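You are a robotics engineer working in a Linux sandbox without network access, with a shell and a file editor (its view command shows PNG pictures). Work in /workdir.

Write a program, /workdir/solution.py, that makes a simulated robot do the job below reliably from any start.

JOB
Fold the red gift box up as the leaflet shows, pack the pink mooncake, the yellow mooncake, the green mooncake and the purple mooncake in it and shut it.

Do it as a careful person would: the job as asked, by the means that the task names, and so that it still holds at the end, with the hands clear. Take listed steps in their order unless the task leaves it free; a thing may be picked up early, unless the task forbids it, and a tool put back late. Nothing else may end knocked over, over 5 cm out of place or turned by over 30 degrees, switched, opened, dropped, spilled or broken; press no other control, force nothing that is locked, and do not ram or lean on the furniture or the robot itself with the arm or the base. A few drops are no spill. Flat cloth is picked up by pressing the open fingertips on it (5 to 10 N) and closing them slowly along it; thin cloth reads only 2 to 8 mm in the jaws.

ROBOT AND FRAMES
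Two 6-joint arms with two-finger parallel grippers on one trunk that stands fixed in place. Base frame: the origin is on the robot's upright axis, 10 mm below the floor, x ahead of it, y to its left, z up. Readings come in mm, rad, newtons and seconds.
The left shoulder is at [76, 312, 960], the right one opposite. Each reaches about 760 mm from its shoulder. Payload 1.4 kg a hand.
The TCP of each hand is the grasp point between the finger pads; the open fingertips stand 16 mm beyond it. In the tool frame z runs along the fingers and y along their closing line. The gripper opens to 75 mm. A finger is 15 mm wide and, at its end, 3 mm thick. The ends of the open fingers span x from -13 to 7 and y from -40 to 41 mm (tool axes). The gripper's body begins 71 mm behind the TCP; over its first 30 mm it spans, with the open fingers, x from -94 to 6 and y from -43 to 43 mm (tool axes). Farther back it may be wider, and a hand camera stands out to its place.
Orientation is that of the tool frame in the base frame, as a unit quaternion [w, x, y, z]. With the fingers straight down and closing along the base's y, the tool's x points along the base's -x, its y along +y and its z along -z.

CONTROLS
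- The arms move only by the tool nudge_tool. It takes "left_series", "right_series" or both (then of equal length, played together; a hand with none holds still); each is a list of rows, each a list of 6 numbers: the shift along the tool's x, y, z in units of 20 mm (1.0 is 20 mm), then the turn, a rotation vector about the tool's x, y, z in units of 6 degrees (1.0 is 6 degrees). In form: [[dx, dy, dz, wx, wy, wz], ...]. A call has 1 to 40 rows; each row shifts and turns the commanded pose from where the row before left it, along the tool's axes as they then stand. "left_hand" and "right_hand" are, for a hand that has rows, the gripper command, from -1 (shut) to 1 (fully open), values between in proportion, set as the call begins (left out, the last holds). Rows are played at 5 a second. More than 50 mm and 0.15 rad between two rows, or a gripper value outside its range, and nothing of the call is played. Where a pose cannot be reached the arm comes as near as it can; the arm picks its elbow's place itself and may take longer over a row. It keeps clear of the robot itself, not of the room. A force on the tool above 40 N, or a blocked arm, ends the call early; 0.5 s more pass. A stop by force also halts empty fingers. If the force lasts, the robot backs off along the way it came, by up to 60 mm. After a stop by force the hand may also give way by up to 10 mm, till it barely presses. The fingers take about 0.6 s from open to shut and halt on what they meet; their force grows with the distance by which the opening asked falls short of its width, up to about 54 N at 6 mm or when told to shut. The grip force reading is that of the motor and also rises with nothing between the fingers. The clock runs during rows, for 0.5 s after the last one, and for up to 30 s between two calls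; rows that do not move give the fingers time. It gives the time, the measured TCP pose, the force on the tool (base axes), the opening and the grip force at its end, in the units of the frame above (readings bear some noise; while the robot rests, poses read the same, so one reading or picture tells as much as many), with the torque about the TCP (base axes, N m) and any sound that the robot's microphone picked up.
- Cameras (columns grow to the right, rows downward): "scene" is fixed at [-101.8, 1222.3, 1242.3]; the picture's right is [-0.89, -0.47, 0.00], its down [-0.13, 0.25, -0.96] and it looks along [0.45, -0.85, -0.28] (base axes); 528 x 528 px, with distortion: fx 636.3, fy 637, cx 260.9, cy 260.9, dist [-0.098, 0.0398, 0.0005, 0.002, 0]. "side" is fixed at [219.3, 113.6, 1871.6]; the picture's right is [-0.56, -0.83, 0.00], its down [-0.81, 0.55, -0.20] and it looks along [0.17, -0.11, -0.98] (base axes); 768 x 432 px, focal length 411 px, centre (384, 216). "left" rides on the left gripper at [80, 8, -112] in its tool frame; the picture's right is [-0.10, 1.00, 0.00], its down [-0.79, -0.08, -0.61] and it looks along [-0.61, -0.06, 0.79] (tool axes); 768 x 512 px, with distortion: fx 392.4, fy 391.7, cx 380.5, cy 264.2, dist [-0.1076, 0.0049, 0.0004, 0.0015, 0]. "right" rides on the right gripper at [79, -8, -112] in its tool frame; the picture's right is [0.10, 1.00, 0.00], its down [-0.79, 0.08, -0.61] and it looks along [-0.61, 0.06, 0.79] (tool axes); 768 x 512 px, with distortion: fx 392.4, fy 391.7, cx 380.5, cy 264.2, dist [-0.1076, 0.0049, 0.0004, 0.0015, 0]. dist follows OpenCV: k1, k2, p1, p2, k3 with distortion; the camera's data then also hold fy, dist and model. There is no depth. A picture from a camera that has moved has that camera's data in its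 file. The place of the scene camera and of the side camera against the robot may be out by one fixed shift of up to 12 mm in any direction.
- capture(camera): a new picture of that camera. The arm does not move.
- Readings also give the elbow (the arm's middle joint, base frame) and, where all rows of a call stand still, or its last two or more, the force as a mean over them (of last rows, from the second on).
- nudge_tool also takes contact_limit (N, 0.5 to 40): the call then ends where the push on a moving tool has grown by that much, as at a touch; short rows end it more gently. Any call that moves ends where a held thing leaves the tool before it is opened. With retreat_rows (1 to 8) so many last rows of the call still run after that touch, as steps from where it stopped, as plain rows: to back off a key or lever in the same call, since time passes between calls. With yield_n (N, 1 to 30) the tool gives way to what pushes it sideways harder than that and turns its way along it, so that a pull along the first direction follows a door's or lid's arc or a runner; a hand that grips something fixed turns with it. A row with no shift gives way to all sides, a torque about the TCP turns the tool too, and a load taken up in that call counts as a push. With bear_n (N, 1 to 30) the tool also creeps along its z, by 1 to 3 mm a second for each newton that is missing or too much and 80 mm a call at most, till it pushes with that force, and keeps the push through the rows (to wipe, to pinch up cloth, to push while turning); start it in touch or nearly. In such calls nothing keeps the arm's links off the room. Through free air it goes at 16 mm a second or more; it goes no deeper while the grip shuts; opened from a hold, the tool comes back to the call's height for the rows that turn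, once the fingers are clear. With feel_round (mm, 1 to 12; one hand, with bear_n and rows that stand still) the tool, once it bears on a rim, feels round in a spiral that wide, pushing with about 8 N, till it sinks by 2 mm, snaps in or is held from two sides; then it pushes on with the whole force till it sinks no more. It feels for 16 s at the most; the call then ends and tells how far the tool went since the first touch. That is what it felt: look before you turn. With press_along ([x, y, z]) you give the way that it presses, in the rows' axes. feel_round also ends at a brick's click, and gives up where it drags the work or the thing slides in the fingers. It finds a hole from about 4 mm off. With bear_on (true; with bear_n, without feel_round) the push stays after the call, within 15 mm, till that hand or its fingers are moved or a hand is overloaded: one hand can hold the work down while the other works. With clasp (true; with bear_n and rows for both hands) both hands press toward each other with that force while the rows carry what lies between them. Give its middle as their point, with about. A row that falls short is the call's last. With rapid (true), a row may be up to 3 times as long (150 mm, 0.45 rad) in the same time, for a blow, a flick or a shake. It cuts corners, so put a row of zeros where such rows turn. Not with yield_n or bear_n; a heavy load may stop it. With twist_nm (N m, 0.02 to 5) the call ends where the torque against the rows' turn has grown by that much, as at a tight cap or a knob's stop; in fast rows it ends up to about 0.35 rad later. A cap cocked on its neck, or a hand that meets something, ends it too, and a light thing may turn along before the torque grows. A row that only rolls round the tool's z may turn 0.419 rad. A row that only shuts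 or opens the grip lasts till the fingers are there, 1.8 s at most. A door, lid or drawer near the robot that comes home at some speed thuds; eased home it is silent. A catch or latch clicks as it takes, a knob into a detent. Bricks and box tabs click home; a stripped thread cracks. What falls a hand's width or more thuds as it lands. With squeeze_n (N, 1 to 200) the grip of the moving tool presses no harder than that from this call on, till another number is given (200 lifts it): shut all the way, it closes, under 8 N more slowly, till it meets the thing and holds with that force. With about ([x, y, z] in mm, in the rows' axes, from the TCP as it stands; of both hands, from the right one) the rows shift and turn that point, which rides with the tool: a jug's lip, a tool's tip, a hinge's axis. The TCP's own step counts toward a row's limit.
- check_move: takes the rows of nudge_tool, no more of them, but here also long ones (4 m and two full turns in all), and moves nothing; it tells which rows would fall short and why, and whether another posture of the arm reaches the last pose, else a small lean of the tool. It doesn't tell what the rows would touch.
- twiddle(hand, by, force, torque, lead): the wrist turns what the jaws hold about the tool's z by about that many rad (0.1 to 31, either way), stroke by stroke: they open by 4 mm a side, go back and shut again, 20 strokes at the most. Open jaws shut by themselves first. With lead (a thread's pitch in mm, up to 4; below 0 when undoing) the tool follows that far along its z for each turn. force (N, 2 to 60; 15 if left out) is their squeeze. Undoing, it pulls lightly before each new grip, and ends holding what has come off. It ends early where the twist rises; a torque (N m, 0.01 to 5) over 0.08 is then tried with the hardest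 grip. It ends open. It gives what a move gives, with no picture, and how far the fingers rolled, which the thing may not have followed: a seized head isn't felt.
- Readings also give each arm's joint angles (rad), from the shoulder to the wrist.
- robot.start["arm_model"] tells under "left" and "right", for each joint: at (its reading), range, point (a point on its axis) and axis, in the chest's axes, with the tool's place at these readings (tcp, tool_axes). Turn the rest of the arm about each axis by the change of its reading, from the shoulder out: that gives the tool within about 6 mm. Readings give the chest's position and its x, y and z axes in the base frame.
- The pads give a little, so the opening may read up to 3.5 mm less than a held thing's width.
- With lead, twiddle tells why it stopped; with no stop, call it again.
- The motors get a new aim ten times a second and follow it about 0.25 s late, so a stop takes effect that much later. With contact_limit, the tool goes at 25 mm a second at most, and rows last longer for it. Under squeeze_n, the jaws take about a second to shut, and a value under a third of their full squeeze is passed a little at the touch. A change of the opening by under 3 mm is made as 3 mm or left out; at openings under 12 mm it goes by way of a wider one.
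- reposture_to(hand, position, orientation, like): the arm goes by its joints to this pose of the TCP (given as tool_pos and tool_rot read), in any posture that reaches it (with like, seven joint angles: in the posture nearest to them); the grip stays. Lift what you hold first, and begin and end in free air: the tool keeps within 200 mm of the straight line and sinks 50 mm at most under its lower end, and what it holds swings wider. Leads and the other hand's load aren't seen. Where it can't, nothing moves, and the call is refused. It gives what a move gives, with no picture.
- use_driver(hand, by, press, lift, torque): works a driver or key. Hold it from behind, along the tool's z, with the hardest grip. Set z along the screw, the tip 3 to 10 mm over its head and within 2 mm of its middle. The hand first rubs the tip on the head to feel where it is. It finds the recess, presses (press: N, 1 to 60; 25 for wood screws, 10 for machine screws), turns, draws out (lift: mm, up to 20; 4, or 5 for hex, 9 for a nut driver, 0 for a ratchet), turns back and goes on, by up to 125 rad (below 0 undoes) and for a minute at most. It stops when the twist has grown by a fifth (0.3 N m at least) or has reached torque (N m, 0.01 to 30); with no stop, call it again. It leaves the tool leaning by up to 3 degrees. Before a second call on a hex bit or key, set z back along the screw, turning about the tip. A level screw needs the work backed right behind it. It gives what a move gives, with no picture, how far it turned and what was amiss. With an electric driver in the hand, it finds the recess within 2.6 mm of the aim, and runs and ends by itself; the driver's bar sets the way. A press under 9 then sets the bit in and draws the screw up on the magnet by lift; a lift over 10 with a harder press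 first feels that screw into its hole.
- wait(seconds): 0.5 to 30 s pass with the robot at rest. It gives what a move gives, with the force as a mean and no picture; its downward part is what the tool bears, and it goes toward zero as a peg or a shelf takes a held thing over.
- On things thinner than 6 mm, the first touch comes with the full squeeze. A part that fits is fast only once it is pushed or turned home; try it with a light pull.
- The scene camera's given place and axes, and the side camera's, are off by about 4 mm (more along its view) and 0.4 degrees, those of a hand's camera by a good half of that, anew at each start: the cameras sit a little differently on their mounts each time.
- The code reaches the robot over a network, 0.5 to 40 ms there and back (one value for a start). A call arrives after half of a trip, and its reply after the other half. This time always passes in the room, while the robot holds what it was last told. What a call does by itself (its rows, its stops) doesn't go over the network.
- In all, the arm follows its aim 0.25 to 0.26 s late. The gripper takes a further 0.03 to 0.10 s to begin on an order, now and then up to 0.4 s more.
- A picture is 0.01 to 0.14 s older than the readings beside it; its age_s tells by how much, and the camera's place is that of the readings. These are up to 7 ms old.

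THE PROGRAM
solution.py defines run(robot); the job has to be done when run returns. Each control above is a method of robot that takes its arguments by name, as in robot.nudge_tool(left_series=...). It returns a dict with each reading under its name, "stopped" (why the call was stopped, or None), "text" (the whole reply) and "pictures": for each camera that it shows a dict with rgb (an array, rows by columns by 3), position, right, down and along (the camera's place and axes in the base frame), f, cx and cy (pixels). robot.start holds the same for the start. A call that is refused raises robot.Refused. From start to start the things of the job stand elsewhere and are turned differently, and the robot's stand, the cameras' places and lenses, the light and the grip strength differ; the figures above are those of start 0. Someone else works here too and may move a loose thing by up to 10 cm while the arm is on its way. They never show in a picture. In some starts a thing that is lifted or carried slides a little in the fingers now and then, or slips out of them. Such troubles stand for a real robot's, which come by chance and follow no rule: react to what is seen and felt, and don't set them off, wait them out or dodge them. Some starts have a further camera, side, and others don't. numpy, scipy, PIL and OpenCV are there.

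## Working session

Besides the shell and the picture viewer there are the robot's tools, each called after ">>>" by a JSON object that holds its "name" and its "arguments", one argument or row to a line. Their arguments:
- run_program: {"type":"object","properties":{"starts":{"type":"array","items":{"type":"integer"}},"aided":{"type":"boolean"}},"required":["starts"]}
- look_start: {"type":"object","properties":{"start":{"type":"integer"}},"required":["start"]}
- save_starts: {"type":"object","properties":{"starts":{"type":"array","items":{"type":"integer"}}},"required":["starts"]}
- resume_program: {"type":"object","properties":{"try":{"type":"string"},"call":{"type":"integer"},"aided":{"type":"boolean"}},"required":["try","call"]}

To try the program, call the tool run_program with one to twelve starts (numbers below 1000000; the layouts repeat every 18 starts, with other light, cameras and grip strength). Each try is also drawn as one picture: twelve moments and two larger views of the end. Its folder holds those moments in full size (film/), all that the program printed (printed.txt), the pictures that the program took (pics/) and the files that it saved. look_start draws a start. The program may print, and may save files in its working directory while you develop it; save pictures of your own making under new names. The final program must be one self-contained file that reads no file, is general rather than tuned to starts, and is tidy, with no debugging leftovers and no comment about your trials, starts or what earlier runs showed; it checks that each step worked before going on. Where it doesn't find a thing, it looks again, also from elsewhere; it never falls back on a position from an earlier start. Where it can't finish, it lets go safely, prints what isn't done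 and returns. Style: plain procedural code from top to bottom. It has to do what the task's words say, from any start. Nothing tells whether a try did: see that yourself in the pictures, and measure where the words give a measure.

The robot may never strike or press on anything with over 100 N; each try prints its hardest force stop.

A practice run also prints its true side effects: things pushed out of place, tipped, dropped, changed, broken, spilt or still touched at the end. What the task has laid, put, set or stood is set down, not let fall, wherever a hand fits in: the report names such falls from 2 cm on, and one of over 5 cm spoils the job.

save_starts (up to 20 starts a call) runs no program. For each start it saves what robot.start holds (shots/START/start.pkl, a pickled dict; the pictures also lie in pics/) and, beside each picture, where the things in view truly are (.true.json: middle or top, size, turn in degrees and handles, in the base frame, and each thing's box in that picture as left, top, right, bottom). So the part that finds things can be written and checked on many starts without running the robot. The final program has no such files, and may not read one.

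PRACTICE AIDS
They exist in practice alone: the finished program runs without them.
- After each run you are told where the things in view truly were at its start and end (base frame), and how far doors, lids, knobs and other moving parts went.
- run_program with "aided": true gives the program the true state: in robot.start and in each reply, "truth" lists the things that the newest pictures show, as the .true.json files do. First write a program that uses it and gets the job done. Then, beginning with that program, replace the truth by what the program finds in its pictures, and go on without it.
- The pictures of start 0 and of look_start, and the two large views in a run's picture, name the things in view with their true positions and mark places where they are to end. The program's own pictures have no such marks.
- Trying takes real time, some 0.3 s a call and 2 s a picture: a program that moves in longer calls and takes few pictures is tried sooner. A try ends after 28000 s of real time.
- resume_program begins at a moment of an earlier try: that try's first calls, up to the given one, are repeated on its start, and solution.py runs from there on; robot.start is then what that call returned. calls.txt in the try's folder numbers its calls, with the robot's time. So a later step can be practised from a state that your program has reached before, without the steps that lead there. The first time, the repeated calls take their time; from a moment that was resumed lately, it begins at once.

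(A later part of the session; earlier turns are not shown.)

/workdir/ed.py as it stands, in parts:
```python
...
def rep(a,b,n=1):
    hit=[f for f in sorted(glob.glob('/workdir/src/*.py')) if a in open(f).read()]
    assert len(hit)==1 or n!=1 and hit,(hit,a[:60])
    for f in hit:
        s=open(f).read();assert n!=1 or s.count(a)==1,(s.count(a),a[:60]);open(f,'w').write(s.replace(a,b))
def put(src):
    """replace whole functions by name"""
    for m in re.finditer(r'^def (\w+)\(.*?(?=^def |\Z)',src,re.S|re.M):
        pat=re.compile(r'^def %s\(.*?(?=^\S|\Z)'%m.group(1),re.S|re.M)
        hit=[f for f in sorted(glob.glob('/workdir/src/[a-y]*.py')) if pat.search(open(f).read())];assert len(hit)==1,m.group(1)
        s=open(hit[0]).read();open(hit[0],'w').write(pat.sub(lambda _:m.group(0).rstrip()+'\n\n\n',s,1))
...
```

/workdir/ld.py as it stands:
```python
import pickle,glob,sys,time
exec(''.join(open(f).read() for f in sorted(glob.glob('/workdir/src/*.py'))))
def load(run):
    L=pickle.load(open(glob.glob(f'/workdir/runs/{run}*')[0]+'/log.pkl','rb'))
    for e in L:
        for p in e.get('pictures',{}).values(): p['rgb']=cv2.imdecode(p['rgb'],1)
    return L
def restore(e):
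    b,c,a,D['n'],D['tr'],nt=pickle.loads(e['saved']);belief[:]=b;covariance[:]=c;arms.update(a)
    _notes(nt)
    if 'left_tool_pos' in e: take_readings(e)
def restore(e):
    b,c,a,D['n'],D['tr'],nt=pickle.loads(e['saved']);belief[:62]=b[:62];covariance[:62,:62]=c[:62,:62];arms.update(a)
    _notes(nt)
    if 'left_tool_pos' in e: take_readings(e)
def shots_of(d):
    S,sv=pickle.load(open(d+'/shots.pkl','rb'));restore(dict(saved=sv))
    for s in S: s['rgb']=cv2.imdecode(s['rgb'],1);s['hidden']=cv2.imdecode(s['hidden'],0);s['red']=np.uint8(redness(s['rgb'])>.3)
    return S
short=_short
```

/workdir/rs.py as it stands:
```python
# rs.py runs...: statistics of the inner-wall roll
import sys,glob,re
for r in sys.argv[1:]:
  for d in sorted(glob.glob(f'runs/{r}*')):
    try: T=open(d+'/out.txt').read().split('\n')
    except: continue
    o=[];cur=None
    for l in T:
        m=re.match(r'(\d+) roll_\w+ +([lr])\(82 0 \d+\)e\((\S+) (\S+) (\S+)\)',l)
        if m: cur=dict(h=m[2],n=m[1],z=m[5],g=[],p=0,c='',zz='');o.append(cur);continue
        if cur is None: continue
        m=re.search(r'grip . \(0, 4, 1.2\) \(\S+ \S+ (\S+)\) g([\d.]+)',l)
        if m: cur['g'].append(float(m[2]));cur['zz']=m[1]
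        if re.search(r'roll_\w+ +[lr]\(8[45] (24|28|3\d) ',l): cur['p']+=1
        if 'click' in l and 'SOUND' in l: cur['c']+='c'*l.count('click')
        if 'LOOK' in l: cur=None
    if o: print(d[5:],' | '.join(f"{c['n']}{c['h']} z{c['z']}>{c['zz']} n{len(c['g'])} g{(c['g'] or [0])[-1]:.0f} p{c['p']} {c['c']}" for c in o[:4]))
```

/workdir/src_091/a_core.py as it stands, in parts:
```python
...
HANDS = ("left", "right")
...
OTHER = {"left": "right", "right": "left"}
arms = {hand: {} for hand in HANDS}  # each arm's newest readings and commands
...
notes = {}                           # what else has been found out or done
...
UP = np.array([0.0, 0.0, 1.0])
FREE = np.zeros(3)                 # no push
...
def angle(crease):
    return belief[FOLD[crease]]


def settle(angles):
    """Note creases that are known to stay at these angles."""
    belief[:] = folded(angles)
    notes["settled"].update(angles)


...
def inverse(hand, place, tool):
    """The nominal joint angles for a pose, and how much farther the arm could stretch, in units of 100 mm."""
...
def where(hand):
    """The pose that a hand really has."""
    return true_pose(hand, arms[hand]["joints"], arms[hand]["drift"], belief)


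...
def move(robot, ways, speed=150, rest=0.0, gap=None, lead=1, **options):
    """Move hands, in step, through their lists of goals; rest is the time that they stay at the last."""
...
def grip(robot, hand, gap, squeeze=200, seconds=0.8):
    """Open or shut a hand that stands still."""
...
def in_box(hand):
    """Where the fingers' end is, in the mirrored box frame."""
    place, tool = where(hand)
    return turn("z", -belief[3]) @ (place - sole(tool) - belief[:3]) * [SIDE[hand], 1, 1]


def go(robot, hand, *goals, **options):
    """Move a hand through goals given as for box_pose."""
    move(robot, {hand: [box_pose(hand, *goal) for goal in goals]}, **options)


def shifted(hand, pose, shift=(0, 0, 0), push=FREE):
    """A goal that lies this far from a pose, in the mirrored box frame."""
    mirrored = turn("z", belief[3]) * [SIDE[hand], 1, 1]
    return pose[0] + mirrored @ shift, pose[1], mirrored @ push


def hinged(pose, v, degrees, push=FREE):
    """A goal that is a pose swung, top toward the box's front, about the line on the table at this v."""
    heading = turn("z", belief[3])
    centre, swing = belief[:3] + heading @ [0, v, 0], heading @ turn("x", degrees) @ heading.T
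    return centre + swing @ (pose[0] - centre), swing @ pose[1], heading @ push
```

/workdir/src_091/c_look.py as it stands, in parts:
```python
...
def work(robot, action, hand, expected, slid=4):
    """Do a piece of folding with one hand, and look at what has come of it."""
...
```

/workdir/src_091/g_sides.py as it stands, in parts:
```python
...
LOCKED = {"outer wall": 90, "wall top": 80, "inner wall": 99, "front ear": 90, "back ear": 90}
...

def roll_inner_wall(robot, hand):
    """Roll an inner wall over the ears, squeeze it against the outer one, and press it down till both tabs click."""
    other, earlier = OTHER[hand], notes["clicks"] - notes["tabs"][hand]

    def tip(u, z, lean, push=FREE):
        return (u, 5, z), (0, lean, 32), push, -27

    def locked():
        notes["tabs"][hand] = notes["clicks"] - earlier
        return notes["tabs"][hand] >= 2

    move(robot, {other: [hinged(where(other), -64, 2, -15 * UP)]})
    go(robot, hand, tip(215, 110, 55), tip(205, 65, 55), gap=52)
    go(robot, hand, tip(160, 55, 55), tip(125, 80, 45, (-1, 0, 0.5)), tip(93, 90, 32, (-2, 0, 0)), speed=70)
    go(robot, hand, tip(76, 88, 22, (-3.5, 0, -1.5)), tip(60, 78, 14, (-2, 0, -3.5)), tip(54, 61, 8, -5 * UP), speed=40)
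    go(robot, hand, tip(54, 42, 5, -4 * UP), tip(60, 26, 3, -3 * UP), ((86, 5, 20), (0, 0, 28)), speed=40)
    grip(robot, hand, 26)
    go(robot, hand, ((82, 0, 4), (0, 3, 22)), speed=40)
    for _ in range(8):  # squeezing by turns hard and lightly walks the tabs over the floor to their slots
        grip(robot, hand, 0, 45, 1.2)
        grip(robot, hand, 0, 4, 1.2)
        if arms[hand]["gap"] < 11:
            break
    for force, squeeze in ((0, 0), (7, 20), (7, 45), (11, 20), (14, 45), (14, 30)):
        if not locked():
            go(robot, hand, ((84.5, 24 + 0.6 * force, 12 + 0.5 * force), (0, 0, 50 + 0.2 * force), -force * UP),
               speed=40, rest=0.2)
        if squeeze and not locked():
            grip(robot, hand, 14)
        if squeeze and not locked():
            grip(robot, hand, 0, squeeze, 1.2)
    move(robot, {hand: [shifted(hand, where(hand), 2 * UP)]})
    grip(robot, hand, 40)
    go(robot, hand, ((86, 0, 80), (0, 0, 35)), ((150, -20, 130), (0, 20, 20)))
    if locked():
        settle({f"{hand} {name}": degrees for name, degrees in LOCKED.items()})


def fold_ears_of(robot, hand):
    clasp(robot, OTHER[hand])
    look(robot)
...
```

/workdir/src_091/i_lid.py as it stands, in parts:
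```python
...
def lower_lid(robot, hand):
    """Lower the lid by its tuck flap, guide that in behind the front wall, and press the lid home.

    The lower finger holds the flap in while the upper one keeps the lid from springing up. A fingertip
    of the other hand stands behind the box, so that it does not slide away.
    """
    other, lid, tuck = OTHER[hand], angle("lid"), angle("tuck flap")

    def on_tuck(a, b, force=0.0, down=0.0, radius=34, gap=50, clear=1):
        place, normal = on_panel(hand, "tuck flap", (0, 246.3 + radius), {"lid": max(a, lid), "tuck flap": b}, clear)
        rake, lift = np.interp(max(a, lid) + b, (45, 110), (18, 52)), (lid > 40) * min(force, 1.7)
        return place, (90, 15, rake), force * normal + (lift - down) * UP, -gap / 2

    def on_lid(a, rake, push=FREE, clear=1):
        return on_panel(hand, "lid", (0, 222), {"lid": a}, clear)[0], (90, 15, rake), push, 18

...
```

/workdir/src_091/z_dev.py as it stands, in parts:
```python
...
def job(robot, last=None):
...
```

```bash
cd /workdir && ls runs | sed 's/_start.*//' | uniq -c | tail -15; grep -h "82 0 4" runs/08[0-9]*/out.txt | head -3; sed -i 's/(\\d+) roll_\\w+ +/(\\d+) \\w+ +/; s/r.roll_\\w+ +\[lr\]/r'"'"'\\w+ +[lr]/' rs.py; grep -n "re\.\(match\|search\)" rs.py; python3 rs.py 08 090; ./w 092_start212 279 335 f | cut -c1-140
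```

```text
      1 075
      8 077
      6 078
      8 079
      1 080
      1 081
      1 082
      1 083
      1 084
     10 085
     10 086
      3 089
     10 090
     12 091
     10 092
290 inner_w l(82 0 4)e(-4 12 10)F(2 -3 5)g26.2/2 LIW=62  
324 inner_w r(82 0 4)e(-6 13 12)F(2 -1 4)g26.0/2 RIW=61  
243 inner_w l(82 0 4)e(-5 10 10)F(1 -3 4)g25.5/7 LIW=62  
9:        m=re.match(r'(\d+) \w+ +([lr])\(82 0 \d+\)e\((\S+) (\S+) (\S+)\)',l)
12:        m=re.search(r'grip . \(0, 4, 1.2\) \(\S+ \S+ (\S+)\) g([\d.]+)',l)
14:        if re.search(r'\w+ +[lr]\(8[45] (24|28|3\d) ',l): cur['p']+=1
085_start18 290l z10>13 n2 g10 p1 cc | 324r z12>16 n3 g10 p1 cc
085_start21 243l z10>14 n2 g9 p2 cc | 278r z11>14 n4 g9 p2 cc
085_start22 255l z12>15 n2 g11 p2 cc | 294r z11>15 n4 g10 p1 cc
085_start25 365l z9>13 n1 g9 p2 cc | 399r z11>15 n2 g10 p1 cc
085_start26 285l z11>15 n4 g9 p2 cc | 325r z14>17 n7 g10 p1 cc
085_start28 255l z13>17 n3 g9 p1 cc | 291r z11>15 n3 g9 p2 cc
085_start29 309l z12>15 n2 g10 p1 cc | 343r z12>15 n2 g10 p1 cc
085_start31 260l z12>16 n4 g9 p2 cc | 300r z10>14 n3 g9 p2 cc
085_start32 270l z13>16 n4 g10 p1 cc | 308r z15>17 n7 g10 p1 cc
086_start37 264l z12>15 n2 g10 p1 cc | 298r z10>14 n2 g10 p1 cc
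086_start38 319r z13>16 n4 g10 p1 cc
086_start41 309l z9>13 n1 g9 p2 cc | 343r z13>16 n2 g9 p2 cc
086_start42 255l z12>15 n2 g9 p2 cc | 291r z10>13 n2 g9 p1 cc
086_start45 253l z11>14 n2 g10 p1 cc
086_start47 327l z14>17 n3 g10 p1 cc | 363r z15>18 n5 g10 p1 cc
086_start48 280l z8>11 n1 g9 p3 cc | 317r z10>13 n1 g9 p2 cc
086_start51 256l z11>15 n4 g9 p2 cc | 296r z10>14 n3 g9 p2 cc
086_start52 296l z11>14 n3 g10 p1 cc | 332r z10>14 n2 g10 p1 cc
086_start53 283l z10>14 n2 g10 p1 cc | 317r z9>12 n2 g10 p1 cc
089_start109 348l z11>14 n1 g10 p1 cc | 380r z13>16 n1 g10 p1 cc
089_start55 283l z23>27 n8 g16 p6  | 330l z3>6 n1 g10 p1 cc | 362r z15>18 n4 g10 p3 cc
089_start73 269l z2>5 n1 g10 p1 cc | 301r z12>14 n1 g10 p0 cc
090_start54 290l z10>13 n1 g10 p1 cc | 322r z12>15 n3 g10 p1 cc
090_start57 254l z14>17 n4 g9 p2 cc | 294r z9>13 n2 g9 p2 cc
090_start58 464l z10>13 n1 g10 p1 cc | 496r z13>15 n3 g10 p1 cc
090_start61 359l z8>12 n1 g10 p1 cc | 391r z10>14 n3 g9 p2 cc
090_start62 264l z12>15 n3 g10 p1 cc | 300r z14>18 n5 g9 p2 cc
090_start64 255l z11>14 n3 g9 p2 cc | 293r z11>14 n4 g10 p1 cc
090_start65 311l z12>15 n3 g10 p2 cc | 348r z8>11 n2 g10 p1 cc
090_start67 256l z10>13 n2 g9 p2 cc | 292r z14>17 n5 g9 p2 cc
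090_start71 297l z10>13 n2 g10 p1 cc | 331r z13>16 n3 g10 p1 cc
090_start91 272l z18>20 n8 g15 p5 cc | 329r z12>13 n1 g10 p1 cc
279 roll_in l(82 0 4)e(-3 13 10)F(1 -2 4)g26.2/2 LIW=61 
280 grip l (0, 45, 1.2) (80 12 13) g18.4/39 BW=86 LIW=86 LWT=81 
281 grip l (0, 4, 1.2) (80 12 14) g18.7/7 
282 grip l (0, 45, 1.2) (84 11 13) g9.2/40 LIW=110 LOW=90 LWT=70 
283 grip l (0, 4, 1.2) (85 11 13) g9.2/39 
284 roll_in l(85 24 12)e(2 -5 -1)F(1 -2 5)g8.8/38 
285 roll_in l(85 28 15)e(3 -9 -5)F(-1 -3 14)g8.5/36 FW=87 
 SOUND ['heard: click, click']
286 grip l (14,) (86 19 9) g13.3/0 LIW=93 LWT=86 
287 roll_in l(86 19 11)e(1 -1 -1)F(-2 1 -1)g13.6/0 
288 grip l (40,) (88 18 9) g39.4/0 
289 roll_in l(150 -20 130)e(5 4 -1)F(0 -1 -1)g39.4/0 
293 LOOK (48 100 96) e(-0.2 0.9 -1.2) LOW=90+0 LWT=86-6 LIW=93+6 RFE=85-6
294 clasp l(44 -65 70)e(4 -3 -2)F(1 0 1)g44.5/0 
295 clasp l(42 -65 30)e(4 -3 -2)F(0 1 1)g44.5/0 
296 clasp l(42 -64 30)e(1 0 0)F(1 -2 0)g21.1/0 
297 grip l (0, 25) (43 -64 29) g2.7/54 FW=89 
298 clasp r(51 -66 24)e(-3 3 1)F(1 0 1)g2.7/24 
299 grip r (45,) (48 -63 25) g45.2/0 
300 clasp r(201 -66 152)e(0 6 0)F(-1 -1 -1)g45.2/0 
301 bear_do l(44 -63 29)e(2 0 -2)F(0 1 16)g2.7/24 
302 lean_li r(35 42 149)e(-1 -4 -4)F(1 -2 0) 
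303 lean_li r(35 129 127)e(2 -3 -7)F(1 -4 1) BW=84 L=-34 
304 lean_li r(150 0 160)e(0 6 3)F(0 1 1) BW=87 L=-16 
308 LOOK (97 100 100) e(0.0 0.0 0.2) L=-16+2 RFE=86-7
309 roll_in l(48 -65 27)e(2 -2 -2)F(-1 2 13)g2.7/24 RGB=406,0,748/-93t2 
310 roll_in r(220 5 43)e(0 -3 -3)F(1 0 2)g51.7/0 
311 roll_in r(116 5 76)e(-8 5 8)F(2 0 -2)g51.7/0 RBE=90 RFE=90 RIW=5 ROW=90 RWT=7 
312 roll_in r(81 5 57)e(-1 6 -1)F(1 0 2)g51.7/1 RGB=406,0,745/-92 RIW=12 RWT=81 
313 roll_in r(86 5 20)e(-12 10 8)F(0 -2 2)g51.7/1 RIW=34 ROW=88 RWT=98 
314 grip r (26,) (78 14 28) g26.2/2 RIW=54 
317 roll_in r(79 14 14)e(0 0 0)F(0 0 0)g25.8/1 RIW=61 
318 grip r (0, 45, 1.2) (79 14 14) g20.7/35 RIW=77 RWT=88 
319 grip r (0, 4, 1.2) (79 14 14) g21.1/8 
320 grip r (0, 45, 1.2) (80 14 14) g16.7/34 RIW=92 RWT=78 
321 grip r (0, 4, 1.2) (80 14 14) g17.0/7 
322 grip r (0, 45, 1.2) (84 14 14) g8.8/40 RIW=110 ROW=90 RWT=70 
323 grip r (0, 4, 1.2) (84 14 14) g8.8/40 
324 roll_in r(85 24 12)e(1 -3 -1)F(0 -1 4)g9.5/5 RIW=102 RWT=79 
 SOUND ['heard: click, click']
325 roll_in r(85 28 15)e(1 -8 -6)F(-1 -2 8)g9.5/5 
326 roll_in r(85 20 11)e(1 1 0)F(-1 3 -1)g9.5/5 BW=89 
327 grip r (40,) (86 19 10) g40.5/0 RIW=99 
328 roll_in r(150 -20 130)e(6 5 -2)F(0 -1 -2)g40.5/0 L=-13 
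332 LOOK (100 99 100) e(0.1 -0.6 -0.2) ROW=90+0 RWT=80-0 RIW=99+0
332 STEP packing the mooncakes t=0 BL=797,-87,876/-95 BW=89 FW=88 GM=577,260,756/2 L=-13 LBE=90 LFE=90 LIW=93 LOW=90 LWT=86 PM=478,-470,756/
333 clasp l(47 -65 30)e(1 -2 -2)F(-1 -1 -2)g2.7/23 RGB=404,3,746/-92 
334 grip l (45,) (46 -65 31) g45.6/0 
335 clasp l(197 -65 158)e(0 4 -1)F(-1 -1 -1)g45.6/0 L=-17 
```

```bash
cd /workdir && cat mk.py; ls exp | tail -30; cat exp/j* ; cat ed.py
```

```text
import sys,pickle,glob,zlib
# mk.py exp [run call]
def source(exp): return ''.join(open(f).read() for f in sorted(glob.glob('/workdir/src/*.py')))+open(f'/workdir/exp/{exp}.py').read()
if __name__=='__main__':
    s=source(sys.argv[1]);S=[]
    for r,c in zip(sys.argv[2::2],sys.argv[3::2]):
        L=pickle.load(open(glob.glob(f'runs/{r}*')[0]+'/log.pkl','rb'))
        e=[e for e in L if e['n']==int(c)][-1];p=[e for e in L if e['n']<=int(c) and 'left_tool_pos' in e][-1]
        S.append((list(p['left_tool_pos'])+list(p['right_tool_pos']),zlib.compress(e['saved'])))
    if S: s+='\nSAVED=%r\n'%S
    open('solution.py','w').write(s)
a.py
b.py
cm.py
e1.py
e2.py
e3.py
e4.py
e5.py
e6.py
f1.py
f2.py
g1.py
g2.py
g3.py
g4.py
h1.py
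h2.py
h3.py
h4.py
j.py
def main(robot):
    job(robot)
import glob,re
def rep(a,b,n=1):
    hit=[f for f in sorted(glob.glob('/workdir/src/*.py')) if a in open(f).read()]
    assert len(hit)==1 or n!=1 and hit,(hit,a[:60])
    for f in hit:
        s=open(f).read();assert n!=1 or s.count(a)==1,(s.count(a),a[:60]);open(f,'w').write(s.replace(a,b))
def put(src):
    """replace whole functions by name"""
    for m in re.finditer(r'^def (\w+)\(.*?(?=^def |\Z)',src,re.S|re.M):
        pat=re.compile(r'^def %s\(.*?(?=^\S|\Z)'%m.group(1),re.S|re.M)
        hit=[f for f in sorted(glob.glob('/workdir/src/[a-y]*.py')) if pat.search(open(f).read())];assert len(hit)==1,m.group(1)
        s=open(hit[0]).read();open(hit[0],'w').write(pat.sub(lambda _:m.group(0).rstrip()+'\n\n\n',s,1))
def drop(name):
    pat=re.compile(r'^def %s\(.*?(?=^\S|\Z)'%name,re.S|re.M)
    for f in sorted(glob.glob('/workdir/src/[a-y]*.py')):
        s=open(f).read();open(f,'w').write(pat.sub('',s,1))
def show(*names):
    s=''.join(open(f).read() for f in sorted(glob.glob('/workdir/src/[a-y]*.py')))
    for n in names: print(re.search(r'^def %s\(.*?(?=^\S|\Z)'%n,s,re.S|re.M).group(0).rstrip())
if __name__=='__main__':
    import sys;show(*sys.argv[1:])
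```

```bash
cd /workdir && python3 - <<'E'
from ed import *
rep('''    other, lid, tuck = OTHER[hand], angle("lid"), angle("tuck flap")
''','''    other, lid = OTHER[hand], angle("lid")
    tuck = min(angle("tuck flap"), 56)  # it springs back so far at least, but may not show when seen edge-on
''')
put('''
def roll_inner_wall(robot, hand):
    """Roll an inner wall over the ears, squeeze it against the outer one, and press it down till both tabs click."""
    other, earlier = OTHER[hand], notes["clicks"] - notes["tabs"][hand]

    def tip(u, z, lean, push=FREE):
        return (u, 5, z), (0, lean, 32), push, -27

    def locked():
        notes["tabs"][hand] = notes["clicks"] - earlier
        return notes["tabs"][hand] >= 2

    if angle(hand + " inner wall") < 30:
        rise = tip(160, 55, 55), tip(125, 80, 45, (-1, 0, 0.5)), tip(93, 90, 32, (-2, 0, 0))
        roll = tip(76, 88, 22, (-3.5, 0, -1.5)), tip(60, 78, 14, (-2, 0, -3.5)), tip(54, 61, 8, -5 * UP)
    else:  # a flap that is curled already has to be stood up by the outer finger
        rise = tip(160, 75, 58), tip(99, 75, 58), tip(56, 78, 45, (-2, 0, 0))
        roll = tip(48, 61, 22, (-2, 0, -2)), tip(50, 48, 8, (-1, 0, -4))
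    move(robot, {other: [hinged(where(other), -64, 2, -15 * UP)]})
    go(robot, hand, tip(215, 110, 55), tip(205, 65, 55), gap=52)
    go(robot, hand, *rise, speed=70)
    go(robot, hand, *roll, speed=40)
    go(robot, hand, tip(54, 42, 5, -4 * UP), tip(60, 26, 3, -3 * UP), ((86, 5, 20), (0, 0, 28)), speed=40)
    for gap in (26, 30, 34):  # as wide as it takes to get the fingers well down over the two walls
        grip(robot, hand, gap)
        go(robot, hand, ((82, 0, 4), (0, 3, 22)), speed=40)
        if in_box(hand)[2] < 17:
            break
    for _ in range(14):  # squeezing by turns hard and lightly walks the tabs over the floor to their slots
        grip(robot, hand, 0, 45, 1.2)
        grip(robot, hand, 0, 4, 1.2)
        if arms[hand]["gap"] < 11:
            break
    for force, squeeze in ((0, 0), (7, 20), (7, 45), (11, 20), (14, 45), (14, 30)):
        if not locked():
            go(robot, hand, ((84.5, 24 + 0.6 * force, 12 + 0.5 * force), (0, 0, 50 + 0.2 * force), -force * UP),
               speed=40, rest=0.2)
        if squeeze and not locked():
            grip(robot, hand, 14)
        if squeeze and not locked():
            grip(robot, hand, 0, squeeze, 1.2)
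    move(robot, {hand: [shifted(hand, where(hand), 2 * UP)]})
    grip(robot, hand, 40)
    go(robot, hand, ((86, 0, 80), (0, 0, 35)), ((150, -20, 130), (0, 20, 20)))
    if locked():
        settle({f"{hand} {name}": degrees for name, degrees in LOCKED.items()})
''')
E
cat > exp/k.py <<'E'
def main(robot):
    job(robot, lock_sides)
E
cat > exp/r.py <<'E'
def main(robot):
    hand = "left"
    work(robot, roll_inner_wall, hand, {hand + " outer wall": 90, hand + " wall top": 81, hand + " inner wall": 98})
E
python3 mk.py r 092_start217 247 092_start217 301 092_start253 261
```

```text
(no output)
```

>>> {"name": "resume_program", "arguments": {
  "try": "092_start217",
  "call": 247,
  "aided": true
}}

```text
start 217: the program ran to its end; ended at 509 s after 45 calls; force stops 0; side effects: giftbox front is still touched; picture: runs/093_start217/film.png
truly, at the start (base frame, mm): red gift box middle [333.0, -282.0, 742.0], turned -99.0 degrees; pink mooncake middle [238.0, -540.0, 753.0], turned 10.0 degrees; red gift box inside top [337.0, -283.0, 744.0], turned -99.0 degrees; yellow mooncake middle [509.0, -553.0, 753.0], turned 121.0 degrees; green mooncake middle [643.0, -143.0, 753.0], turned 172.0 degrees; purple mooncake middle [448.0, -28.0, 753.0], turned -154.0 degrees; red gift box right wall top middle [311.0, -430.0, 742.0], turned to 0.0 degrees (shut 90.0, open 0.0); red gift box right inner wall middle [306.0, -462.0, 742.0], turned to 0.0 degrees (shut 90.0, open 0.0); red gift box right outer wall middle [316.0, -398.0, 742.0], turned to 0.0 degrees (shut 90.0, open 0.0); red gift box right front ear middle [226.0, -380.0, 742.0], turned to -0.0 degrees (shut 90.0, open 0.0); red gift box right back ear middle [407.0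, -408.0, 742.0], turned to 0.0 degrees (shut 90.0, open 0.0); red gift box front wall middle [242.0, -268.0, 742.0], turned to 0.0 degrees (shut 90.0, open 0.0); red gift box back wall middle [425.0, -296.0, 742.0], turned to -0.0 degrees (shut 90.0, open 0.0); red gift box right lid wing middle [503.0, -407.0, 742.0], turned to 0.0 degrees (shut 90.0, open 0.0); red gift box lid middle [516.0, -310.0, 742.0], turned to -0.0 degrees (shut 90.0, open 0.0); red gift box left outer wall middle [351.0, -166.0, 742.0], turned to 0.0 degrees (shut 90.0, open 0.0)
truly, at the end (base frame, mm): red gift box middle [435.0, -159.0, 742.0], turned -101.0 degrees; pink mooncake middle [238.0, -540.0, 753.0], turned 10.0 degrees; red gift box inside top [439.0, -160.0, 744.0], turned -101.0 degrees; yellow mooncake middle [509.0, -553.0, 753.0], turned 121.0 degrees; green mooncake middle [442.0, -635.0, 753.0], turned 140.0 degrees; purple mooncake middle [419.0, -525.0, 753.0], turned 148.0 degrees; red gift box right front ear middle [382.0, -238.0, 771.0], turned to 84.8 degrees (shut 90.0, open 0.0); red gift box front wall middle [371.0, -146.0, 771.0], turned to 87.0 degrees (shut 90.0, open 0.0); red gift box right outer wall middle [414.0, -267.0, 762.0], turned to 43.4 degrees (shut 90.0, open 0.0); red gift box right wall top middle [409.0, -290.0, 784.0], turned to 1.3 degrees (shut 90.0, open 0.0); red gift box right back ear middle [454.0, -253.0, 771.0], turned to 83.4 degrees (shut 90.0, open 0.0); red gift box right inner wall middle [404.0, -311.0, 807.0], turned to 1.3 degrees (shut 90.0, open 0.0); red gift box left front ear middle [416.0, -69.0, 771.0], turned to 89.5 degrees (shut 90.0, open 0.0); red gift box back wall middle [499.0, -172.0, 771.0], turned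 to 87.1 degrees (shut 90.0, open 0.0); red gift box left inner wall middle [451.0, -79.0, 773.0], turned to 98.8 degrees (shut 90.0, open 0.0); red gift box left wall top middle [452.0, -76.0, 801.0], turned to 80.4 degrees (shut 90.0, open 0.0)
truly, parts that move: red gift box right wall top turns from 90 (shut) to 0 (open) degrees: 0 at the start, 0 to 5.7 on the way, 1.3 at the end; red gift box right inner wall turns from 90 (shut) to 0 (open) degrees: 0 at the start, 0 to 4 on the way, 1.3 at the end; red gift box right outer wall turns from 90 (shut) to 0 (open) degrees: 0 at the start, -0.1 to 90.5 on the way, 43.4 at the end; red gift box right front ear turns from 90 (shut) to 0 (open) degrees: -0 at the start, -0 to 151.4 on the way, 84.8 at the end; red gift box right back ear turns from 90 (shut) to 0 (open) degrees: 0 at the start, -28.4 to 140 on the way, 83.4 at the end; red gift box front wall turns from 90 (shut) to 0 (open) degrees: 0 at the start, 0 to 126.8 on the way, 87 at the end; red gift box back wall turns from 90 (shut) to 0 (open) degrees: -0 at the start, -0 to 148.4 on the way, 87.1 at the end; red gift box right lid wing turns from 90 (shut) to 0 (open) degrees: 0 at the start, 0 to 38.3 on the way, 18.2 at the end
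```

```bash
cd /workdir && ./w 093_start217 248 345 f | cut -c1-140
```

```text
248 roll_in r(46 -68 25)e(1 -1 -1)F(1 1 10)g2.5/26 BL=719,-532,873/-127 BW=86 FW=87 GM=442,-635,753/140 LBE=88 LFE=87 LOW=47 PM=238,-540,753
249 roll_in l(220 5 43)e(-2 -5 -2)F(1 -2 1)g52.0/0 LOW=44 
250 roll_in l(116 5 76)e(-11 0 4)F(1 0 -1)g52.0/0 BW=83 LBE=90 LFE=90 LIW=6 LOW=90 LWT=8 
251 roll_in l(81 5 57)e(-9 -2 -3)F(1 -1 1)g52.2/1 LIW=13 LWT=79 
252 roll_in l(86 5 20)e(-16 8 12)F(1 -3 2)g52.1/1 BW=85 LIW=34 LOW=88 LWT=92 
253 grip l (26,) (78 11 33) g24.4/3 LIW=49 LOW=90 LWT=98 
254 roll_in l(82 0 4)e(-6 12 22)F(3 -4 4)g24.2/3 LIW=55 
 SOUND ["left: row 1 (row 1: the arm can't take that pose from this posture; short by 0.0 mm and 0.07 rad)"]
255 grip l (30,) (74 11 26) g30.5/0 LIW=49 
256 roll_in l(82 0 4)e(-8 11 22)F(-1 -1 2)g30.5/1 
257 grip l (34,) (74 11 26) g33.5/0 LIW=48 
258 roll_in l(82 0 4)e(-8 11 22)F(0 0 1)g33.5/0 
259 grip l (0, 45, 1.2) (77 11 26) g18.9/50 LIW=67 LWT=95 
260 grip l (0, 4, 1.2) (76 11 26) g19.4/7 
261 grip l (0, 45, 1.2) (76 11 26) g18.5/48 LIW=70 LWT=92 
262 grip l (0, 4, 1.2) (76 11 26) g18.9/7 
263 grip l (0, 45, 1.2) (77 11 26) g18.0/50 LIW=73 LWT=90 
264 grip l (0, 4, 1.2) (77 11 26) g18.4/7 
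265 grip l (0, 45, 1.2) (77 11 26) g17.4/50 LIW=77 LWT=88 
266 grip l (0, 4, 1.2) (76 11 26) g17.8/7 
267 grip l (0, 45, 1.2) (77 11 26) g16.7/50 LIW=81 LWT=85 
268 grip l (0, 4, 1.2) (77 11 26) g17.1/8 
269 grip l (0, 45, 1.2) (77 11 26) g15.9/50 LIW=85 LWT=82 
270 grip l (0, 4, 1.2) (77 11 26) g16.4/7 
271 grip l (0, 45, 1.2) (77 11 26) g15.4/50 LIW=88 LWT=80 
272 grip l (0, 4, 1.2) (77 12 26) g15.9/7 
273 grip l (0, 45, 1.2) (78 12 26) g14.8/50 LIW=91 LWT=78 
274 grip l (0, 4, 1.2) (77 11 26) g15.3/7 
275 grip l (0, 45, 1.2) (78 12 26) g14.3/49 LIW=94 LWT=77 
276 grip l (0, 4, 1.2) (78 12 26) g14.7/7 
277 grip l (0, 45, 1.2) (78 12 26) g13.5/50 LIW=97 LWT=75 
278 grip l (0, 4, 1.2) (78 12 26) g13.8/7 
279 grip l (0, 45, 1.2) (80 12 26) g9.9/40 LIW=109 LWT=70 
280 grip l (0, 4, 1.2) (80 12 26) g10.3/8 
281 roll_in l(85 24 12)e(0 -7 5)F(1 -1 1)g10.3/3 
282 roll_in l(85 28 15)e(-1 -13 -2)F(0 -2 6)g10.4/4 
283 grip l (14,) (85 14 10) g14.4/0 
284 grip l (0, 20, 1.2) (84 14 9) g9.0/21 LIW=101 LWT=79 
285 roll_in l(85 28 15)e(0 -14 -7)F(-1 0 4)g9.0/21 
 SOUND ['heard: click, click']
286 grip l (14,) (84 14 8) g13.9/0 LIW=99 
287 roll_in l(84 14 10)e(-2 4 6)F(0 2 1)g14.0/0 BW=87 
288 grip l (40,) (80 16 16) g40.0/0 
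289 roll_in l(150 -20 130)e(6 1 -2)F(-1 2 1)g40.0/0 L=-2 
292 LOOK (76 100) e(-0.2 0.4 -1.1) LOW=90+0 LWT=80-0 LIW=99+0 RBE=83-6
END t=509 BL=719,-532,873/-127 BW=87 FW=87 GM=442,-635,753/140 L=-2 LBE=90 LFE=90 LIW=99 LLW=1 LOW=90 LWT=80 PM=238,-540,753/10 PM=419,-525,
```

>>> {"name": "resume_program", "arguments": {
  "try": "092_start217",
  "call": 301,
  "aided": true
}}

```text
start 217: the program ran to its end; ended at 553 s after 18 calls; force stops 0; side effects: giftbox front is still touched; picture: runs/094_start217/film.png
truly, at the start (base frame, mm): red gift box middle [333.0, -282.0, 742.0], turned -99.0 degrees; pink mooncake middle [238.0, -540.0, 753.0], turned 10.0 degrees; red gift box inside top [337.0, -283.0, 744.0], turned -99.0 degrees; yellow mooncake middle [509.0, -553.0, 753.0], turned 121.0 degrees; green mooncake middle [643.0, -143.0, 753.0], turned 172.0 degrees; purple mooncake middle [448.0, -28.0, 753.0], turned -154.0 degrees; red gift box right wall top middle [311.0, -430.0, 742.0], turned to 0.0 degrees (shut 90.0, open 0.0); red gift box right inner wall middle [306.0, -462.0, 742.0], turned to 0.0 degrees (shut 90.0, open 0.0); red gift box right outer wall middle [316.0, -398.0, 742.0], turned to 0.0 degrees (shut 90.0, open 0.0); red gift box right front ear middle [226.0, -380.0, 742.0], turned to -0.0 degrees (shut 90.0, open 0.0); red gift box right back ear middle [407.0, -408.0, 742.0], turned to 0.0 degrees (shut 90.0, open 0.0); red gift box front wall middle [242.0, -268.0, 742.0], turned to 0.0 degrees (shut 90.0, open 0.0); red gift box back wall middle [425.0, -296.0, 742.0], turned to -0.0 degrees (shut 90.0, open 0.0); red gift box right lid wing middle [503.0, -407.0, 742.0], turned to 0.0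 degrees (shut 90.0, open 0.0); red gift box lid middle [516.0, -310.0, 742.0], turned to -0.0 degrees (shut 90.0, open 0.0); red gift box left outer wall middle [351.0, -166.0, 742.0], turned to 0.0 degrees (shut 90.0, open 0.0)
truly, at the end (base frame, mm): red gift box middle [438.0, -166.0, 745.0], turned -104.0 degrees; pink mooncake middle [238.0, -540.0, 753.0], turned 10.0 degrees; red gift box inside top [442.0, -167.0, 746.0], turned -104.0 degrees; yellow mooncake middle [509.0, -553.0, 753.0], turned 121.0 degrees; green mooncake middle [442.0, -635.0, 753.0], turned 140.0 degrees; purple mooncake middle [419.0, -525.0, 753.0], turned 148.0 degrees; red gift box right front ear middle [380.0, -241.0, 773.0], turned to 84.7 degrees (shut 90.0, open 0.0); red gift box front wall middle [373.0, -150.0, 771.0], turned to 86.2 degrees (shut 90.0, open 0.0); red gift box right outer wall middle [412.0, -272.0, 765.0], turned to 43.2 degrees (shut 90.0, open 0.0); red gift box right wall top middle [405.0, -295.0, 787.0], turned to 1.3 degrees (shut 90.0, open 0.0); red gift box right back ear middle [452.0, -260.0, 775.0], turned to 83.6 degrees (shut 90.0, open 0.0); red gift box right inner wall middle [399.0, -316.0, 809.0], turned to 1.3 degrees (shut 90.0, open 0.0); red gift box left front ear middle [421.0, -74.0, 773.0], turned to 89.5 degrees (shut 90.0, open 0.0); red gift box back wall middle [501.0, -181.0, 776.0], turned to 87.3 degrees (shut 90.0, open 0.0); red gift box left inner wall middle [456.0, -86.0, 775.0], turned to 98.9 degrees (shut 90.0, open 0.0); red gift box left wall top middle [456.0, -82.0, 803.0], turned to 80.3 degrees (shut 90.0, open 0.0)
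truly, parts that move: red gift box right wall top turns from 90 (shut) to 0 (open) degrees: 0 at the start, 0 to 1.3 on the way, 1.3 at the end; red gift box right inner wall turns from 90 (shut) to 0 (open) degrees: 0 at the start, 0 to 1.4 on the way, 1.3 at the end; red gift box right outer wall turns from 90 (shut) to 0 (open) degrees: 0 at the start, 0 to 43.4 on the way, 43.2 at the end; red gift box right front ear turns from 90 (shut) to 0 (open) degrees: -0 at the start, -0 to 85.9 on the way, 84.7 at the end; red gift box right back ear turns from 90 (shut) to 0 (open) degrees: 0 at the start, 0 to 88.3 on the way, 83.6 at the end; red gift box front wall turns from 90 (shut) to 0 (open) degrees: 0 at the start, 0 to 89.5 on the way, 86.2 at the end; red gift box back wall turns from 90 (shut) to 0 (open) degrees: -0 at the start, -0 to 87.3 on the way, 87.3 at the end; red gift box right lid wing turns from 90 (shut) to 0 (open) degrees: 0 at the start, 0 to 18.2 on the way, 18.2 at the end
```

```bash
cd /workdir && ./w 094_start217 302 345 f | cut -c1-140; cat > t.py <<'E'
from ld import *
L=load('093_start217')
for e in L:
    if e['n'] in (251,252,254,255,256,281,282) and 'text' in e:
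        restore(e)
        print(e['n'],np.round(e['left_joint angles'],2), 'aim',np.round(arms['left']['aim'],2).tolist(),'told',np.round(inverse('left',*arms['left']['told'])[0],2).tolist(), 'meas',np.round(arms['left']['joints'],2).tolist(), 'stretch', inverse('left',*arms['left']['told'])[1])
        if e['n'] in (254,255): print(e['text'])
E
python3 t.py
```

```text
302 roll_in r(49 -70 22)e(0 -1 0)F(-1 2 10)g2.5/26 BL=719,-532,873/-127 BW=86 FW=84 GM=442,-635,753/140 LBE=88 LFE=87 LIW=64 LOW=52 LWT=52 P
303 roll_in l(220 5 43)e(-2 -6 -3)F(0 0 0)g51.9/0 LOW=50 
304 roll_in l(75 5 59)e(-3 -1 -2)F(3 0 -1)g52.0/1 LFE=90 LOW=90 
305 roll_in l(77 5 44)e(-7 -5 -4)F(2 -2 1)g51.9/0 LIW=70 LOW=80 
306 roll_in l(86 5 20)e(-10 3 4)F(2 -2 0)g51.9/0 LIW=82 LOW=86 LWT=60 
307 grip l (26,) (79 7 26) g26.0/0 LIW=90 LOW=88 LWT=66 
308 roll_in l(82 0 4)e(-5 8 10)F(2 -3 1)g26.0/1 LWT=71 
309 grip l (0, 45, 1.2) (84 6 14) g8.9/50 BW=85 LIW=109 LOW=90 
310 grip l (0, 4, 1.2) (83 6 14) g9.7/6 
311 roll_in l(85 24 12)e(1 -10 -4)F(-2 1 -2)g9.3/5 LIW=101 LWT=79 
312 roll_in l(85 28 15)e(1 -15 -11)F(-1 1 4)g9.3/4 
 SOUND ['heard: click, click']
313 grip l (14,) (87 12 4) g14.5/0 BW=87 LIW=99 
314 roll_in l(87 12 6)e(-1 2 2)F(1 1 2)g14.5/0 
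315 grip l (40,) (82 12 7) g39.6/0 
316 roll_in l(150 -20 130)e(4 5 -4)F(-1 2 -1)g39.5/0 FW=86 
319 LOOK (89 100) e(-0.9 1.5 -0.7) LOW=90+0 LWT=80-0 LIW=99+0 RBE=84-6
END t=553 BL=719,-532,873/-127 BW=87 FW=86 GM=442,-635,753/140 L=1 LBE=90 LFE=90 LIW=99 LLW=1 LOW=90 LWT=80 PM=238,-540,753/10 PM=419,-525,7
251 [0.8 0.8 0.  1.4 0.3 1.8 0.6] aim [0.81, 0.78, 1.43, 0.33, 1.8, 0.61] told [0.82, 0.84, 1.44, 0.41, 1.81, 0.58] meas [0.83, 0.8, 1.43, 0.32, 1.78, 0.61] stretch 0.8590638863769038
252 [0.8 0.9 0.  1.2 0.5 1.8 0.6] aim [0.83, 0.95, 1.24, 0.5, 1.86, 0.59] told [0.84, 0.97, 1.22, 0.52, 1.86, 0.57] meas [0.84, 0.94, 1.24, 0.45, 1.84, 0.58] stretch 0.5704222064243464
254 [0.8 1.  0.  1.1 0.6 1.8 0.6] aim [0.8, 1.02, 1.15, 0.57, 1.75, 0.6] told [0.79, 1.04, 1.14, 0.59, 1.73, 0.62] meas [0.8, 0.99, 1.13, 0.58, 1.76, 0.6] stretch 0.46954819062166564
t: 450.0
left_tool_pos: [449.1, -91.1, 792.7]
left_tool_rot: [0.225, 0.074, 0.969, -0.071]
left_contact_force: [-3.1, 3.7, 3.9]
left_wrist_torque: [0.03, 0.02, 0.01]
left_finger_gap: 24.2
left_gripper_force: 2.9
left_joint angles: [0.799, 0.993, 0.0, 1.131, 0.578, 1.758, 0.604]
left_elbow: [227.9, 127.1, 1104.0]
right_tool_pos: [356.4, -196.0, 782.5]
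right_tool_rot: [0.235, -0.616, 0.734, 0.162]
right_contact_force: [1.2, -1.0, 11.0]
right_wrist_torque: [0.33, -0.17, 0.01]
right_finger_gap: 2.4
right_gripper_force: 25.9
right_joint angles: [0.187, 0.314, 0.0, 2.375, 0.171, 1.058, -1.134]
right_elbow: [160.0, -281.0, 1211.1]
left joints allow a turn about the tool's z of: [2.793, -1.396]
chest position: [-0.4, 0.1, 960.2]
chest axes: [[1.0, 0.0, 0.0002], [0.0, 1.0, -0.0001], [-0.0002, 0.0001, 1.0]]
255 [0.8 1.  0.  1.1 0.6 1.8 0.6] aim [0.8, 1.02, 1.15, 0.57, 1.75, 0.6] told [0.79, 1.04, 1.14, 0.59, 1.73, 0.62] meas [0.8, 1.0, 1.13, 0.58, 1.75, 0.61] stretch 0.46954819062166564
t: 451.6
left_tool_pos: [448.7, -92.9, 792.2]
left_tool_rot: [0.223, 0.074, 0.969, -0.075]
left_contact_force: [-0.6, -1.0, 1.7]
left_mean force: [-0.31, -0.68, 1.36]
left_wrist_torque: [-0.02, 0.04, 0.0]
left_finger_gap: 30.5
left_gripper_force: 0.3
left_joint angles: [0.799, 0.995, 0.0, 1.126, 0.578, 1.749, 0.607]
left_elbow: [227.9, 127.1, 1104.0]
left hand out of reach, approached as far as the arm can: row 1 (row 1: the arm can't take that pose from this posture; short by 0.0 mm and 0.07 rad)
right_tool_pos: [356.4, -196.0, 782.6]
right_tool_rot: [0.235, -0.616, 0.734, 0.162]
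right_contact_force: [1.0, -0.3, 11.1]
right_mean force: [1.37, -0.4, 11.18]
right_wrist_torque: [0.18, -0.04, -0.06]
right_finger_gap: 2.4
right_gripper_force: 25.4
right_joint angles: [0.187, 0.314, 0.0, 2.375, 0.171, 1.058, -1.134]
right_elbow: [160.0, -281.0, 1211.1]
left joints allow a turn about the tool's z of: [2.618, -1.396]
chest position: [-0.3, 0.1, 960.2]
chest axes: [[1.0, 0.0, 0.0002], [0.0, 1.0, -0.0001], [-0.0002, 0.0001, 1.0]]
256 [0.8 1.  0.  1.1 0.6 1.8 0.6] aim [0.8, 1.02, 1.15, 0.57, 1.75, 0.6] told [0.79, 1.04, 1.14, 0.59, 1.73, 0.62] meas [0.8, 1.0, 1.13, 0.58, 1.75, 0.61] stretch 0.469548190621673
281 [ 0.9  0.8  0.   1.7 -0.2  2.1  0.5] aim [0.89, 0.87, 1.64, -0.15, 2.11, 0.5] told [0.9, 0.84, 1.65, -0.17, 2.13, 0.48] meas [0.92, 0.83, 1.72, -0.25, 2.13, 0.46] stretch 1.1917480841551373
282 [ 0.9  0.8  0.   1.7 -0.3  2.1  0.5] aim [0.89, 0.87, 1.65, -0.18, 2.12, 0.49] told [0.89, 0.89, 1.69, -0.1, 2.1, 0.47] meas [0.91, 0.84, 1.73, -0.27, 2.13, 0.46] stretch 1.2520432566252508
```

```bash
cd /workdir && cat > oor.py <<'E'
from ld import *
import re
J=[]
for r in sys.argv[1:]:
  for d in sorted(glob.glob(f'runs/{r}*')):
    try: L=pickle.load(open(d+'/log.pkl','rb'))
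    except Exception: continue
    names={}
    for l in open(d+'/out.txt'):
        m=re.match(r'(\d+) (\w+)',l)
        if m: names.setdefault(int(m[1]),m[2])
    for e in L:
        if 'left_joint angles' in e:
            for h in HANDS: J.append(list(e[h+'_joint angles']))
        for l in (e.get('text') or '').split('\n'):
            if 'out of reach' in l:
                h=l.split()[0];a=pickle.loads(e['saved'])[2][h]
                nm=next((names[k] for k in range(e['n'],e['n']+4) if k in names),'')
                print(d[5:],e['n'],nm,h,np.round(np.delete(e[h+'_joint angles'],2),2).tolist(),'told',np.round(inverse(h,*a['told'])[0],2).tolist(),np.round(e[h+'_elbow']),l[l.find('row'):][:150])
np.save('/tmp/J.npy',J)
E
python3 oor.py 085 086 089 090 092
```

```text
085_start19 180 set_bac right [-0.92, 0.25, 2.49, 0.92, 0.47, -0.68] told [-0.77, 0.55, 2.33, 0.38, 0.38, -0.14] [ 112. -368. 1216.] row 17 (row 17: the arm would meet the robot's body; short by 12.0 mm and 0.122 rad)
085_start19 184 withdra right [-0.92, 0.25, 2.49, 0.92, 0.47, -0.68] told [-0.91, 0.22, 2.47, 0.95, 0.46, -0.66] [ 112. -367. 1216.] row 1 (row 1: the arm would meet the robot's body; short by 6.0 mm and 0.0 rad)
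085_start19 199 set_bac right [-0.9, 0.25, 2.48, 0.94, 0.48, -0.72] told [-0.77, 0.54, 2.35, 0.37, 0.38, -0.13] [ 113. -366. 1216.] row 17 (row 17: the arm would meet the robot's body; short by 5.0 mm and 0.07 rad)
085_start19 211 set_bac right [-0.91, 0.26, 2.48, 0.96, 0.48, -0.74] told [-0.77, 0.54, 2.35, 0.38, 0.38, -0.14] [ 114. -369. 1215.] row 17 (row 17: the arm would meet the robot's body; short by 5.0 mm and 0.07 rad)
085_start19 223 set_bac right [-0.9, 0.26, 2.48, 0.95, 0.48, -0.73] told [-0.77, 0.54, 2.35, 0.37, 0.38, -0.13] [ 114. -368. 1216.] row 17 (row 17: the arm would meet the robot's body; short by 5.0 mm and 0.07 rad)
085_start19 247 set_bac right [-0.9, 0.26, 2.48, 0.96, 0.47, -0.75] told [-0.77, 0.54, 2.35, 0.37, 0.38, -0.13] [ 115. -369. 1215.] row 17 (row 17: the arm would meet the robot's body; short by 6.0 mm and 0.07 rad)
085_start19 259 set_bac right [-0.9, 0.26, 2.48, 0.95, 0.47, -0.73] told [-0.77, 0.54, 2.35, 0.38, 0.38, -0.14] [ 114. -368. 1215.] row 17 (row 17: the arm would meet the robot's body; short by 5.0 mm and 0.07 rad)
085_start19 271 set_bac right [-0.91, 0.26, 2.48, 0.96, 0.48, -0.75] told [-0.77, 0.54, 2.35, 0.38, 0.38, -0.14] [ 114. -369. 1215.] row 17 (row 17: the arm would meet the robot's body; short by 5.0 mm and 0.07 rad)
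085_start29 401 take_ca left [-0.49, -0.15, 2.77, 0.01, 1.88, 0.49] told [-0.5, -0.09, 2.8, -0.09, 1.88, 0.47] [  42.  291. 1221.] row 16 (row 16: the arm would meet the robot's body; short by 13.0 mm and 0.017 rad)
085_start29 422 take_ca left [-0.5, -0.17, 2.76, 0.04, 1.88, 0.48] told [-0.5, -0.09, 2.8, -0.09, 1.88, 0.47] [  38.  288. 1220.] row 16 (row 16: the arm would meet the robot's body; short by 14.0 mm and 0.017 rad)
085_start29 443 take_ca left [-0.5, -0.16, 2.76, 0.03, 1.88, 0.48] told [-0.5, -0.09, 2.8, -0.09, 1.88, 0.47] [  41.  289. 1221.] row 16 (row 16: the arm would meet the robot's body; short by 14.0 mm and 0.017 rad)
089_start55 237 clasp left [0.83, 0.76, 1.56, 0.35, 1.12, -0.78] told [0.84, 0.78, 1.57, 0.39, 1.14, -0.76] [ 197.  151. 1150.] row 1 (row 1: the arm can't take that pose from this posture; short by 0.0 mm and 0.07 rad)
089_start73 222 clasp left [0.81, 0.76, 1.55, 0.38, 1.12, -0.83] told [0.82, 0.78, 1.56, 0.41, 1.14, -0.82] [ 199.  153. 1151.] row 1 (row 1: the arm can't take that pose from this posture; short by 0.0 mm and 0.07 rad)
089_start73 312 clasp left [0.85, 0.63, 1.96, -0.15, 1.26, -0.79] told [0.85, 0.64, 1.89, -0.02, 1.24, -0.77] [ 176.  168. 1174.] row 1 (row 1: the arm can't take that pose from this posture; short by 0.0 mm and 0.087 rad)
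089_start73 510 clasp left [0.78, 0.72, 1.64, 0.29, 1.1, -0.79] told [0.78, 0.74, 1.65, 0.33, 1.11, -0.77] [ 199.  164. 1158.] row 1 (row 1: the arm can't take that pose from this posture; short by 0.0 mm and 0.07 rad)
090_start65 417 lay_in left [-0.54, -0.09, 2.67, 0.15, 1.12, -0.8] told [0.21, 0.13, 2.49, -0.08, 1.7, 0.2] [  57.  298. 1223.] row 7 (row 7: the arm would meet the robot's body; short by 13.0 mm and 0.017 rad)
090_start91 243 grip left [0.79, 0.76, 1.62, 0.29, 1.13, -0.8] told [0.8, 0.78, 1.63, 0.33, 1.14, -0.79] [ 203.  156. 1150.] row 1 (row 1: the arm can't take that pose from this posture; short by 0.0 mm and 0.07 rad)
092_start253 506 grip left [0.78, 0.79, 1.5, 0.42, 1.06, -0.9] told [0.77, 0.81, 1.5, 0.45, 1.08, -0.9] [ 208.  154. 1146.] row 1 (row 1: the arm can't take that pose from this posture; short by 0.0 mm and 0.052 rad)
```

```bash
cd /workdir && ./w 092_start253 504 516 f | cut -c1-140;  ./w 090_start91 241 252 f | cut -c1-140; cat > t.py <<'E'
from ld import *
for r,ns in (('092_start253',(504,505,506,507,508)),('090_start91',(241,242,243,244,247)),('093_start217',(254,255,256,258,289,290))):
  L=pickle.load(open(glob.glob(f'runs/{r}*')[0]+'/log.pkl','rb'))
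  for e in L:
    if e['n'] in ns and 'text' in e:
        restore(e)
        print(e['n'],'told-meas',np.round(inverse('left',*arms['left']['told'])[0]-arms['left']['joints'],3).tolist(), arms['left']['force'],e['left_finger_gap'])
E
python3 t.py
```

```text
504 LOOK (98 100 95) e(0.6 0.0 -0.3) L=-4-1 RLW=98+0
505 clasp l(47 -69 30)e(-2 3 2)F(1 -1 6)g2.8/26 
 SOUND ["left: row 1 (row 1: the arm can't take that pose from this posture; short by 0.0 mm and 0.052 rad)"]
506 grip l (45,) (43 -66 33) g44.8/0 
507 clasp l(196 -69 158)e(6 0 -5)F(0 1 -1)g44.8/0 
507 STEP shutting the lid t=897 BL=719,-532,880/-127 BW=89 FW=90 GM=478,-116,762/171 L=-4 LBE=90 LFE=90 LIW=97 LLW=97 LOW=90 LWT=82 PM=420,-
512 LOOK (38 98 100 100) e(0.7 1.0 -0.4)
513 lower_l l(110 95 40)e(-1 -4 6)F(1 -5 0)LIM-0.61 
514 lower_l r(2 88 238)e(-4 -1 -3)F(2 -3 -1)g50.4/0 
515 lower_l r(4 -24 177)e(3 -3 -3)F(-1 2 2)g50.4/0 BW=91 L=36 TF=55 
516 lower_l l(5 80 14)e(-3 2 16)F(1 -3 1)LIM-0.48 L=35 TF=58 
241 grip r (0, 25) (43 -64 28) g2.4/26 
242 clasp l(45 -70 29)e(-3 4 2)F(0 0 5)g2.7/26 
 SOUND ["left: row 1 (row 1: the arm can't take that pose from this posture; short by 0.0 mm and 0.07 rad)"]
243 grip l (45,) (42 -65 32) g45.3/0 
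244 clasp l(195 -70 157)e(7 -1 -7)F(0 0 -2)g45.3/0 
245 bear_do r(43 -63 29)e(3 -1 -3)F(0 0 11)g2.4/25 
246 outer_w l(220 -22 95)e(4 -3 -11)F(1 -1 1) 
247 outer_w r(43 -63 71)e(2 8 0)F(0 1 0)g2.4/26 FW=69 RGB=446,-127,755/-95t20 
248 outer_w l(211 -22 49)e(-1 1 -6)F(1 0 2) 
249 outer_w l(140 -22 40)e(5 -3 -9)F(1 2 0) 
250 outer_w r(43 -63 29)e(4 2 -1)F(1 0 3)g2.4/26 l(140 -22 40)e(1 -2 -5)F(1 2 -2) FW=90 LIW=3 LOW=8 LWT=4 RGB=445,-131,733/-96 
251 bear_do r(47 -61 28)e(2 -1 -1)F(1 0 12)g2.4/26 
252 outer_w l(57 -22 98)e(7 3 3)F(6 -3 2) LBE=91 LOW=90 LWT=7 Traceback (most recent call last):
  File "/workdir/t.py", line 7, in <module>
    print(e['n'],'told-meas',np.round(inverse('left',*arms['left']['told'])[0]-arms['left']['joints'],3).tolist(), arms['left']['force'],e['left_finger_gap'])
                                                                                                                                         ~^^^^^^^^^^^^^^^^^^^
KeyError: 'left_finger_gap'
```

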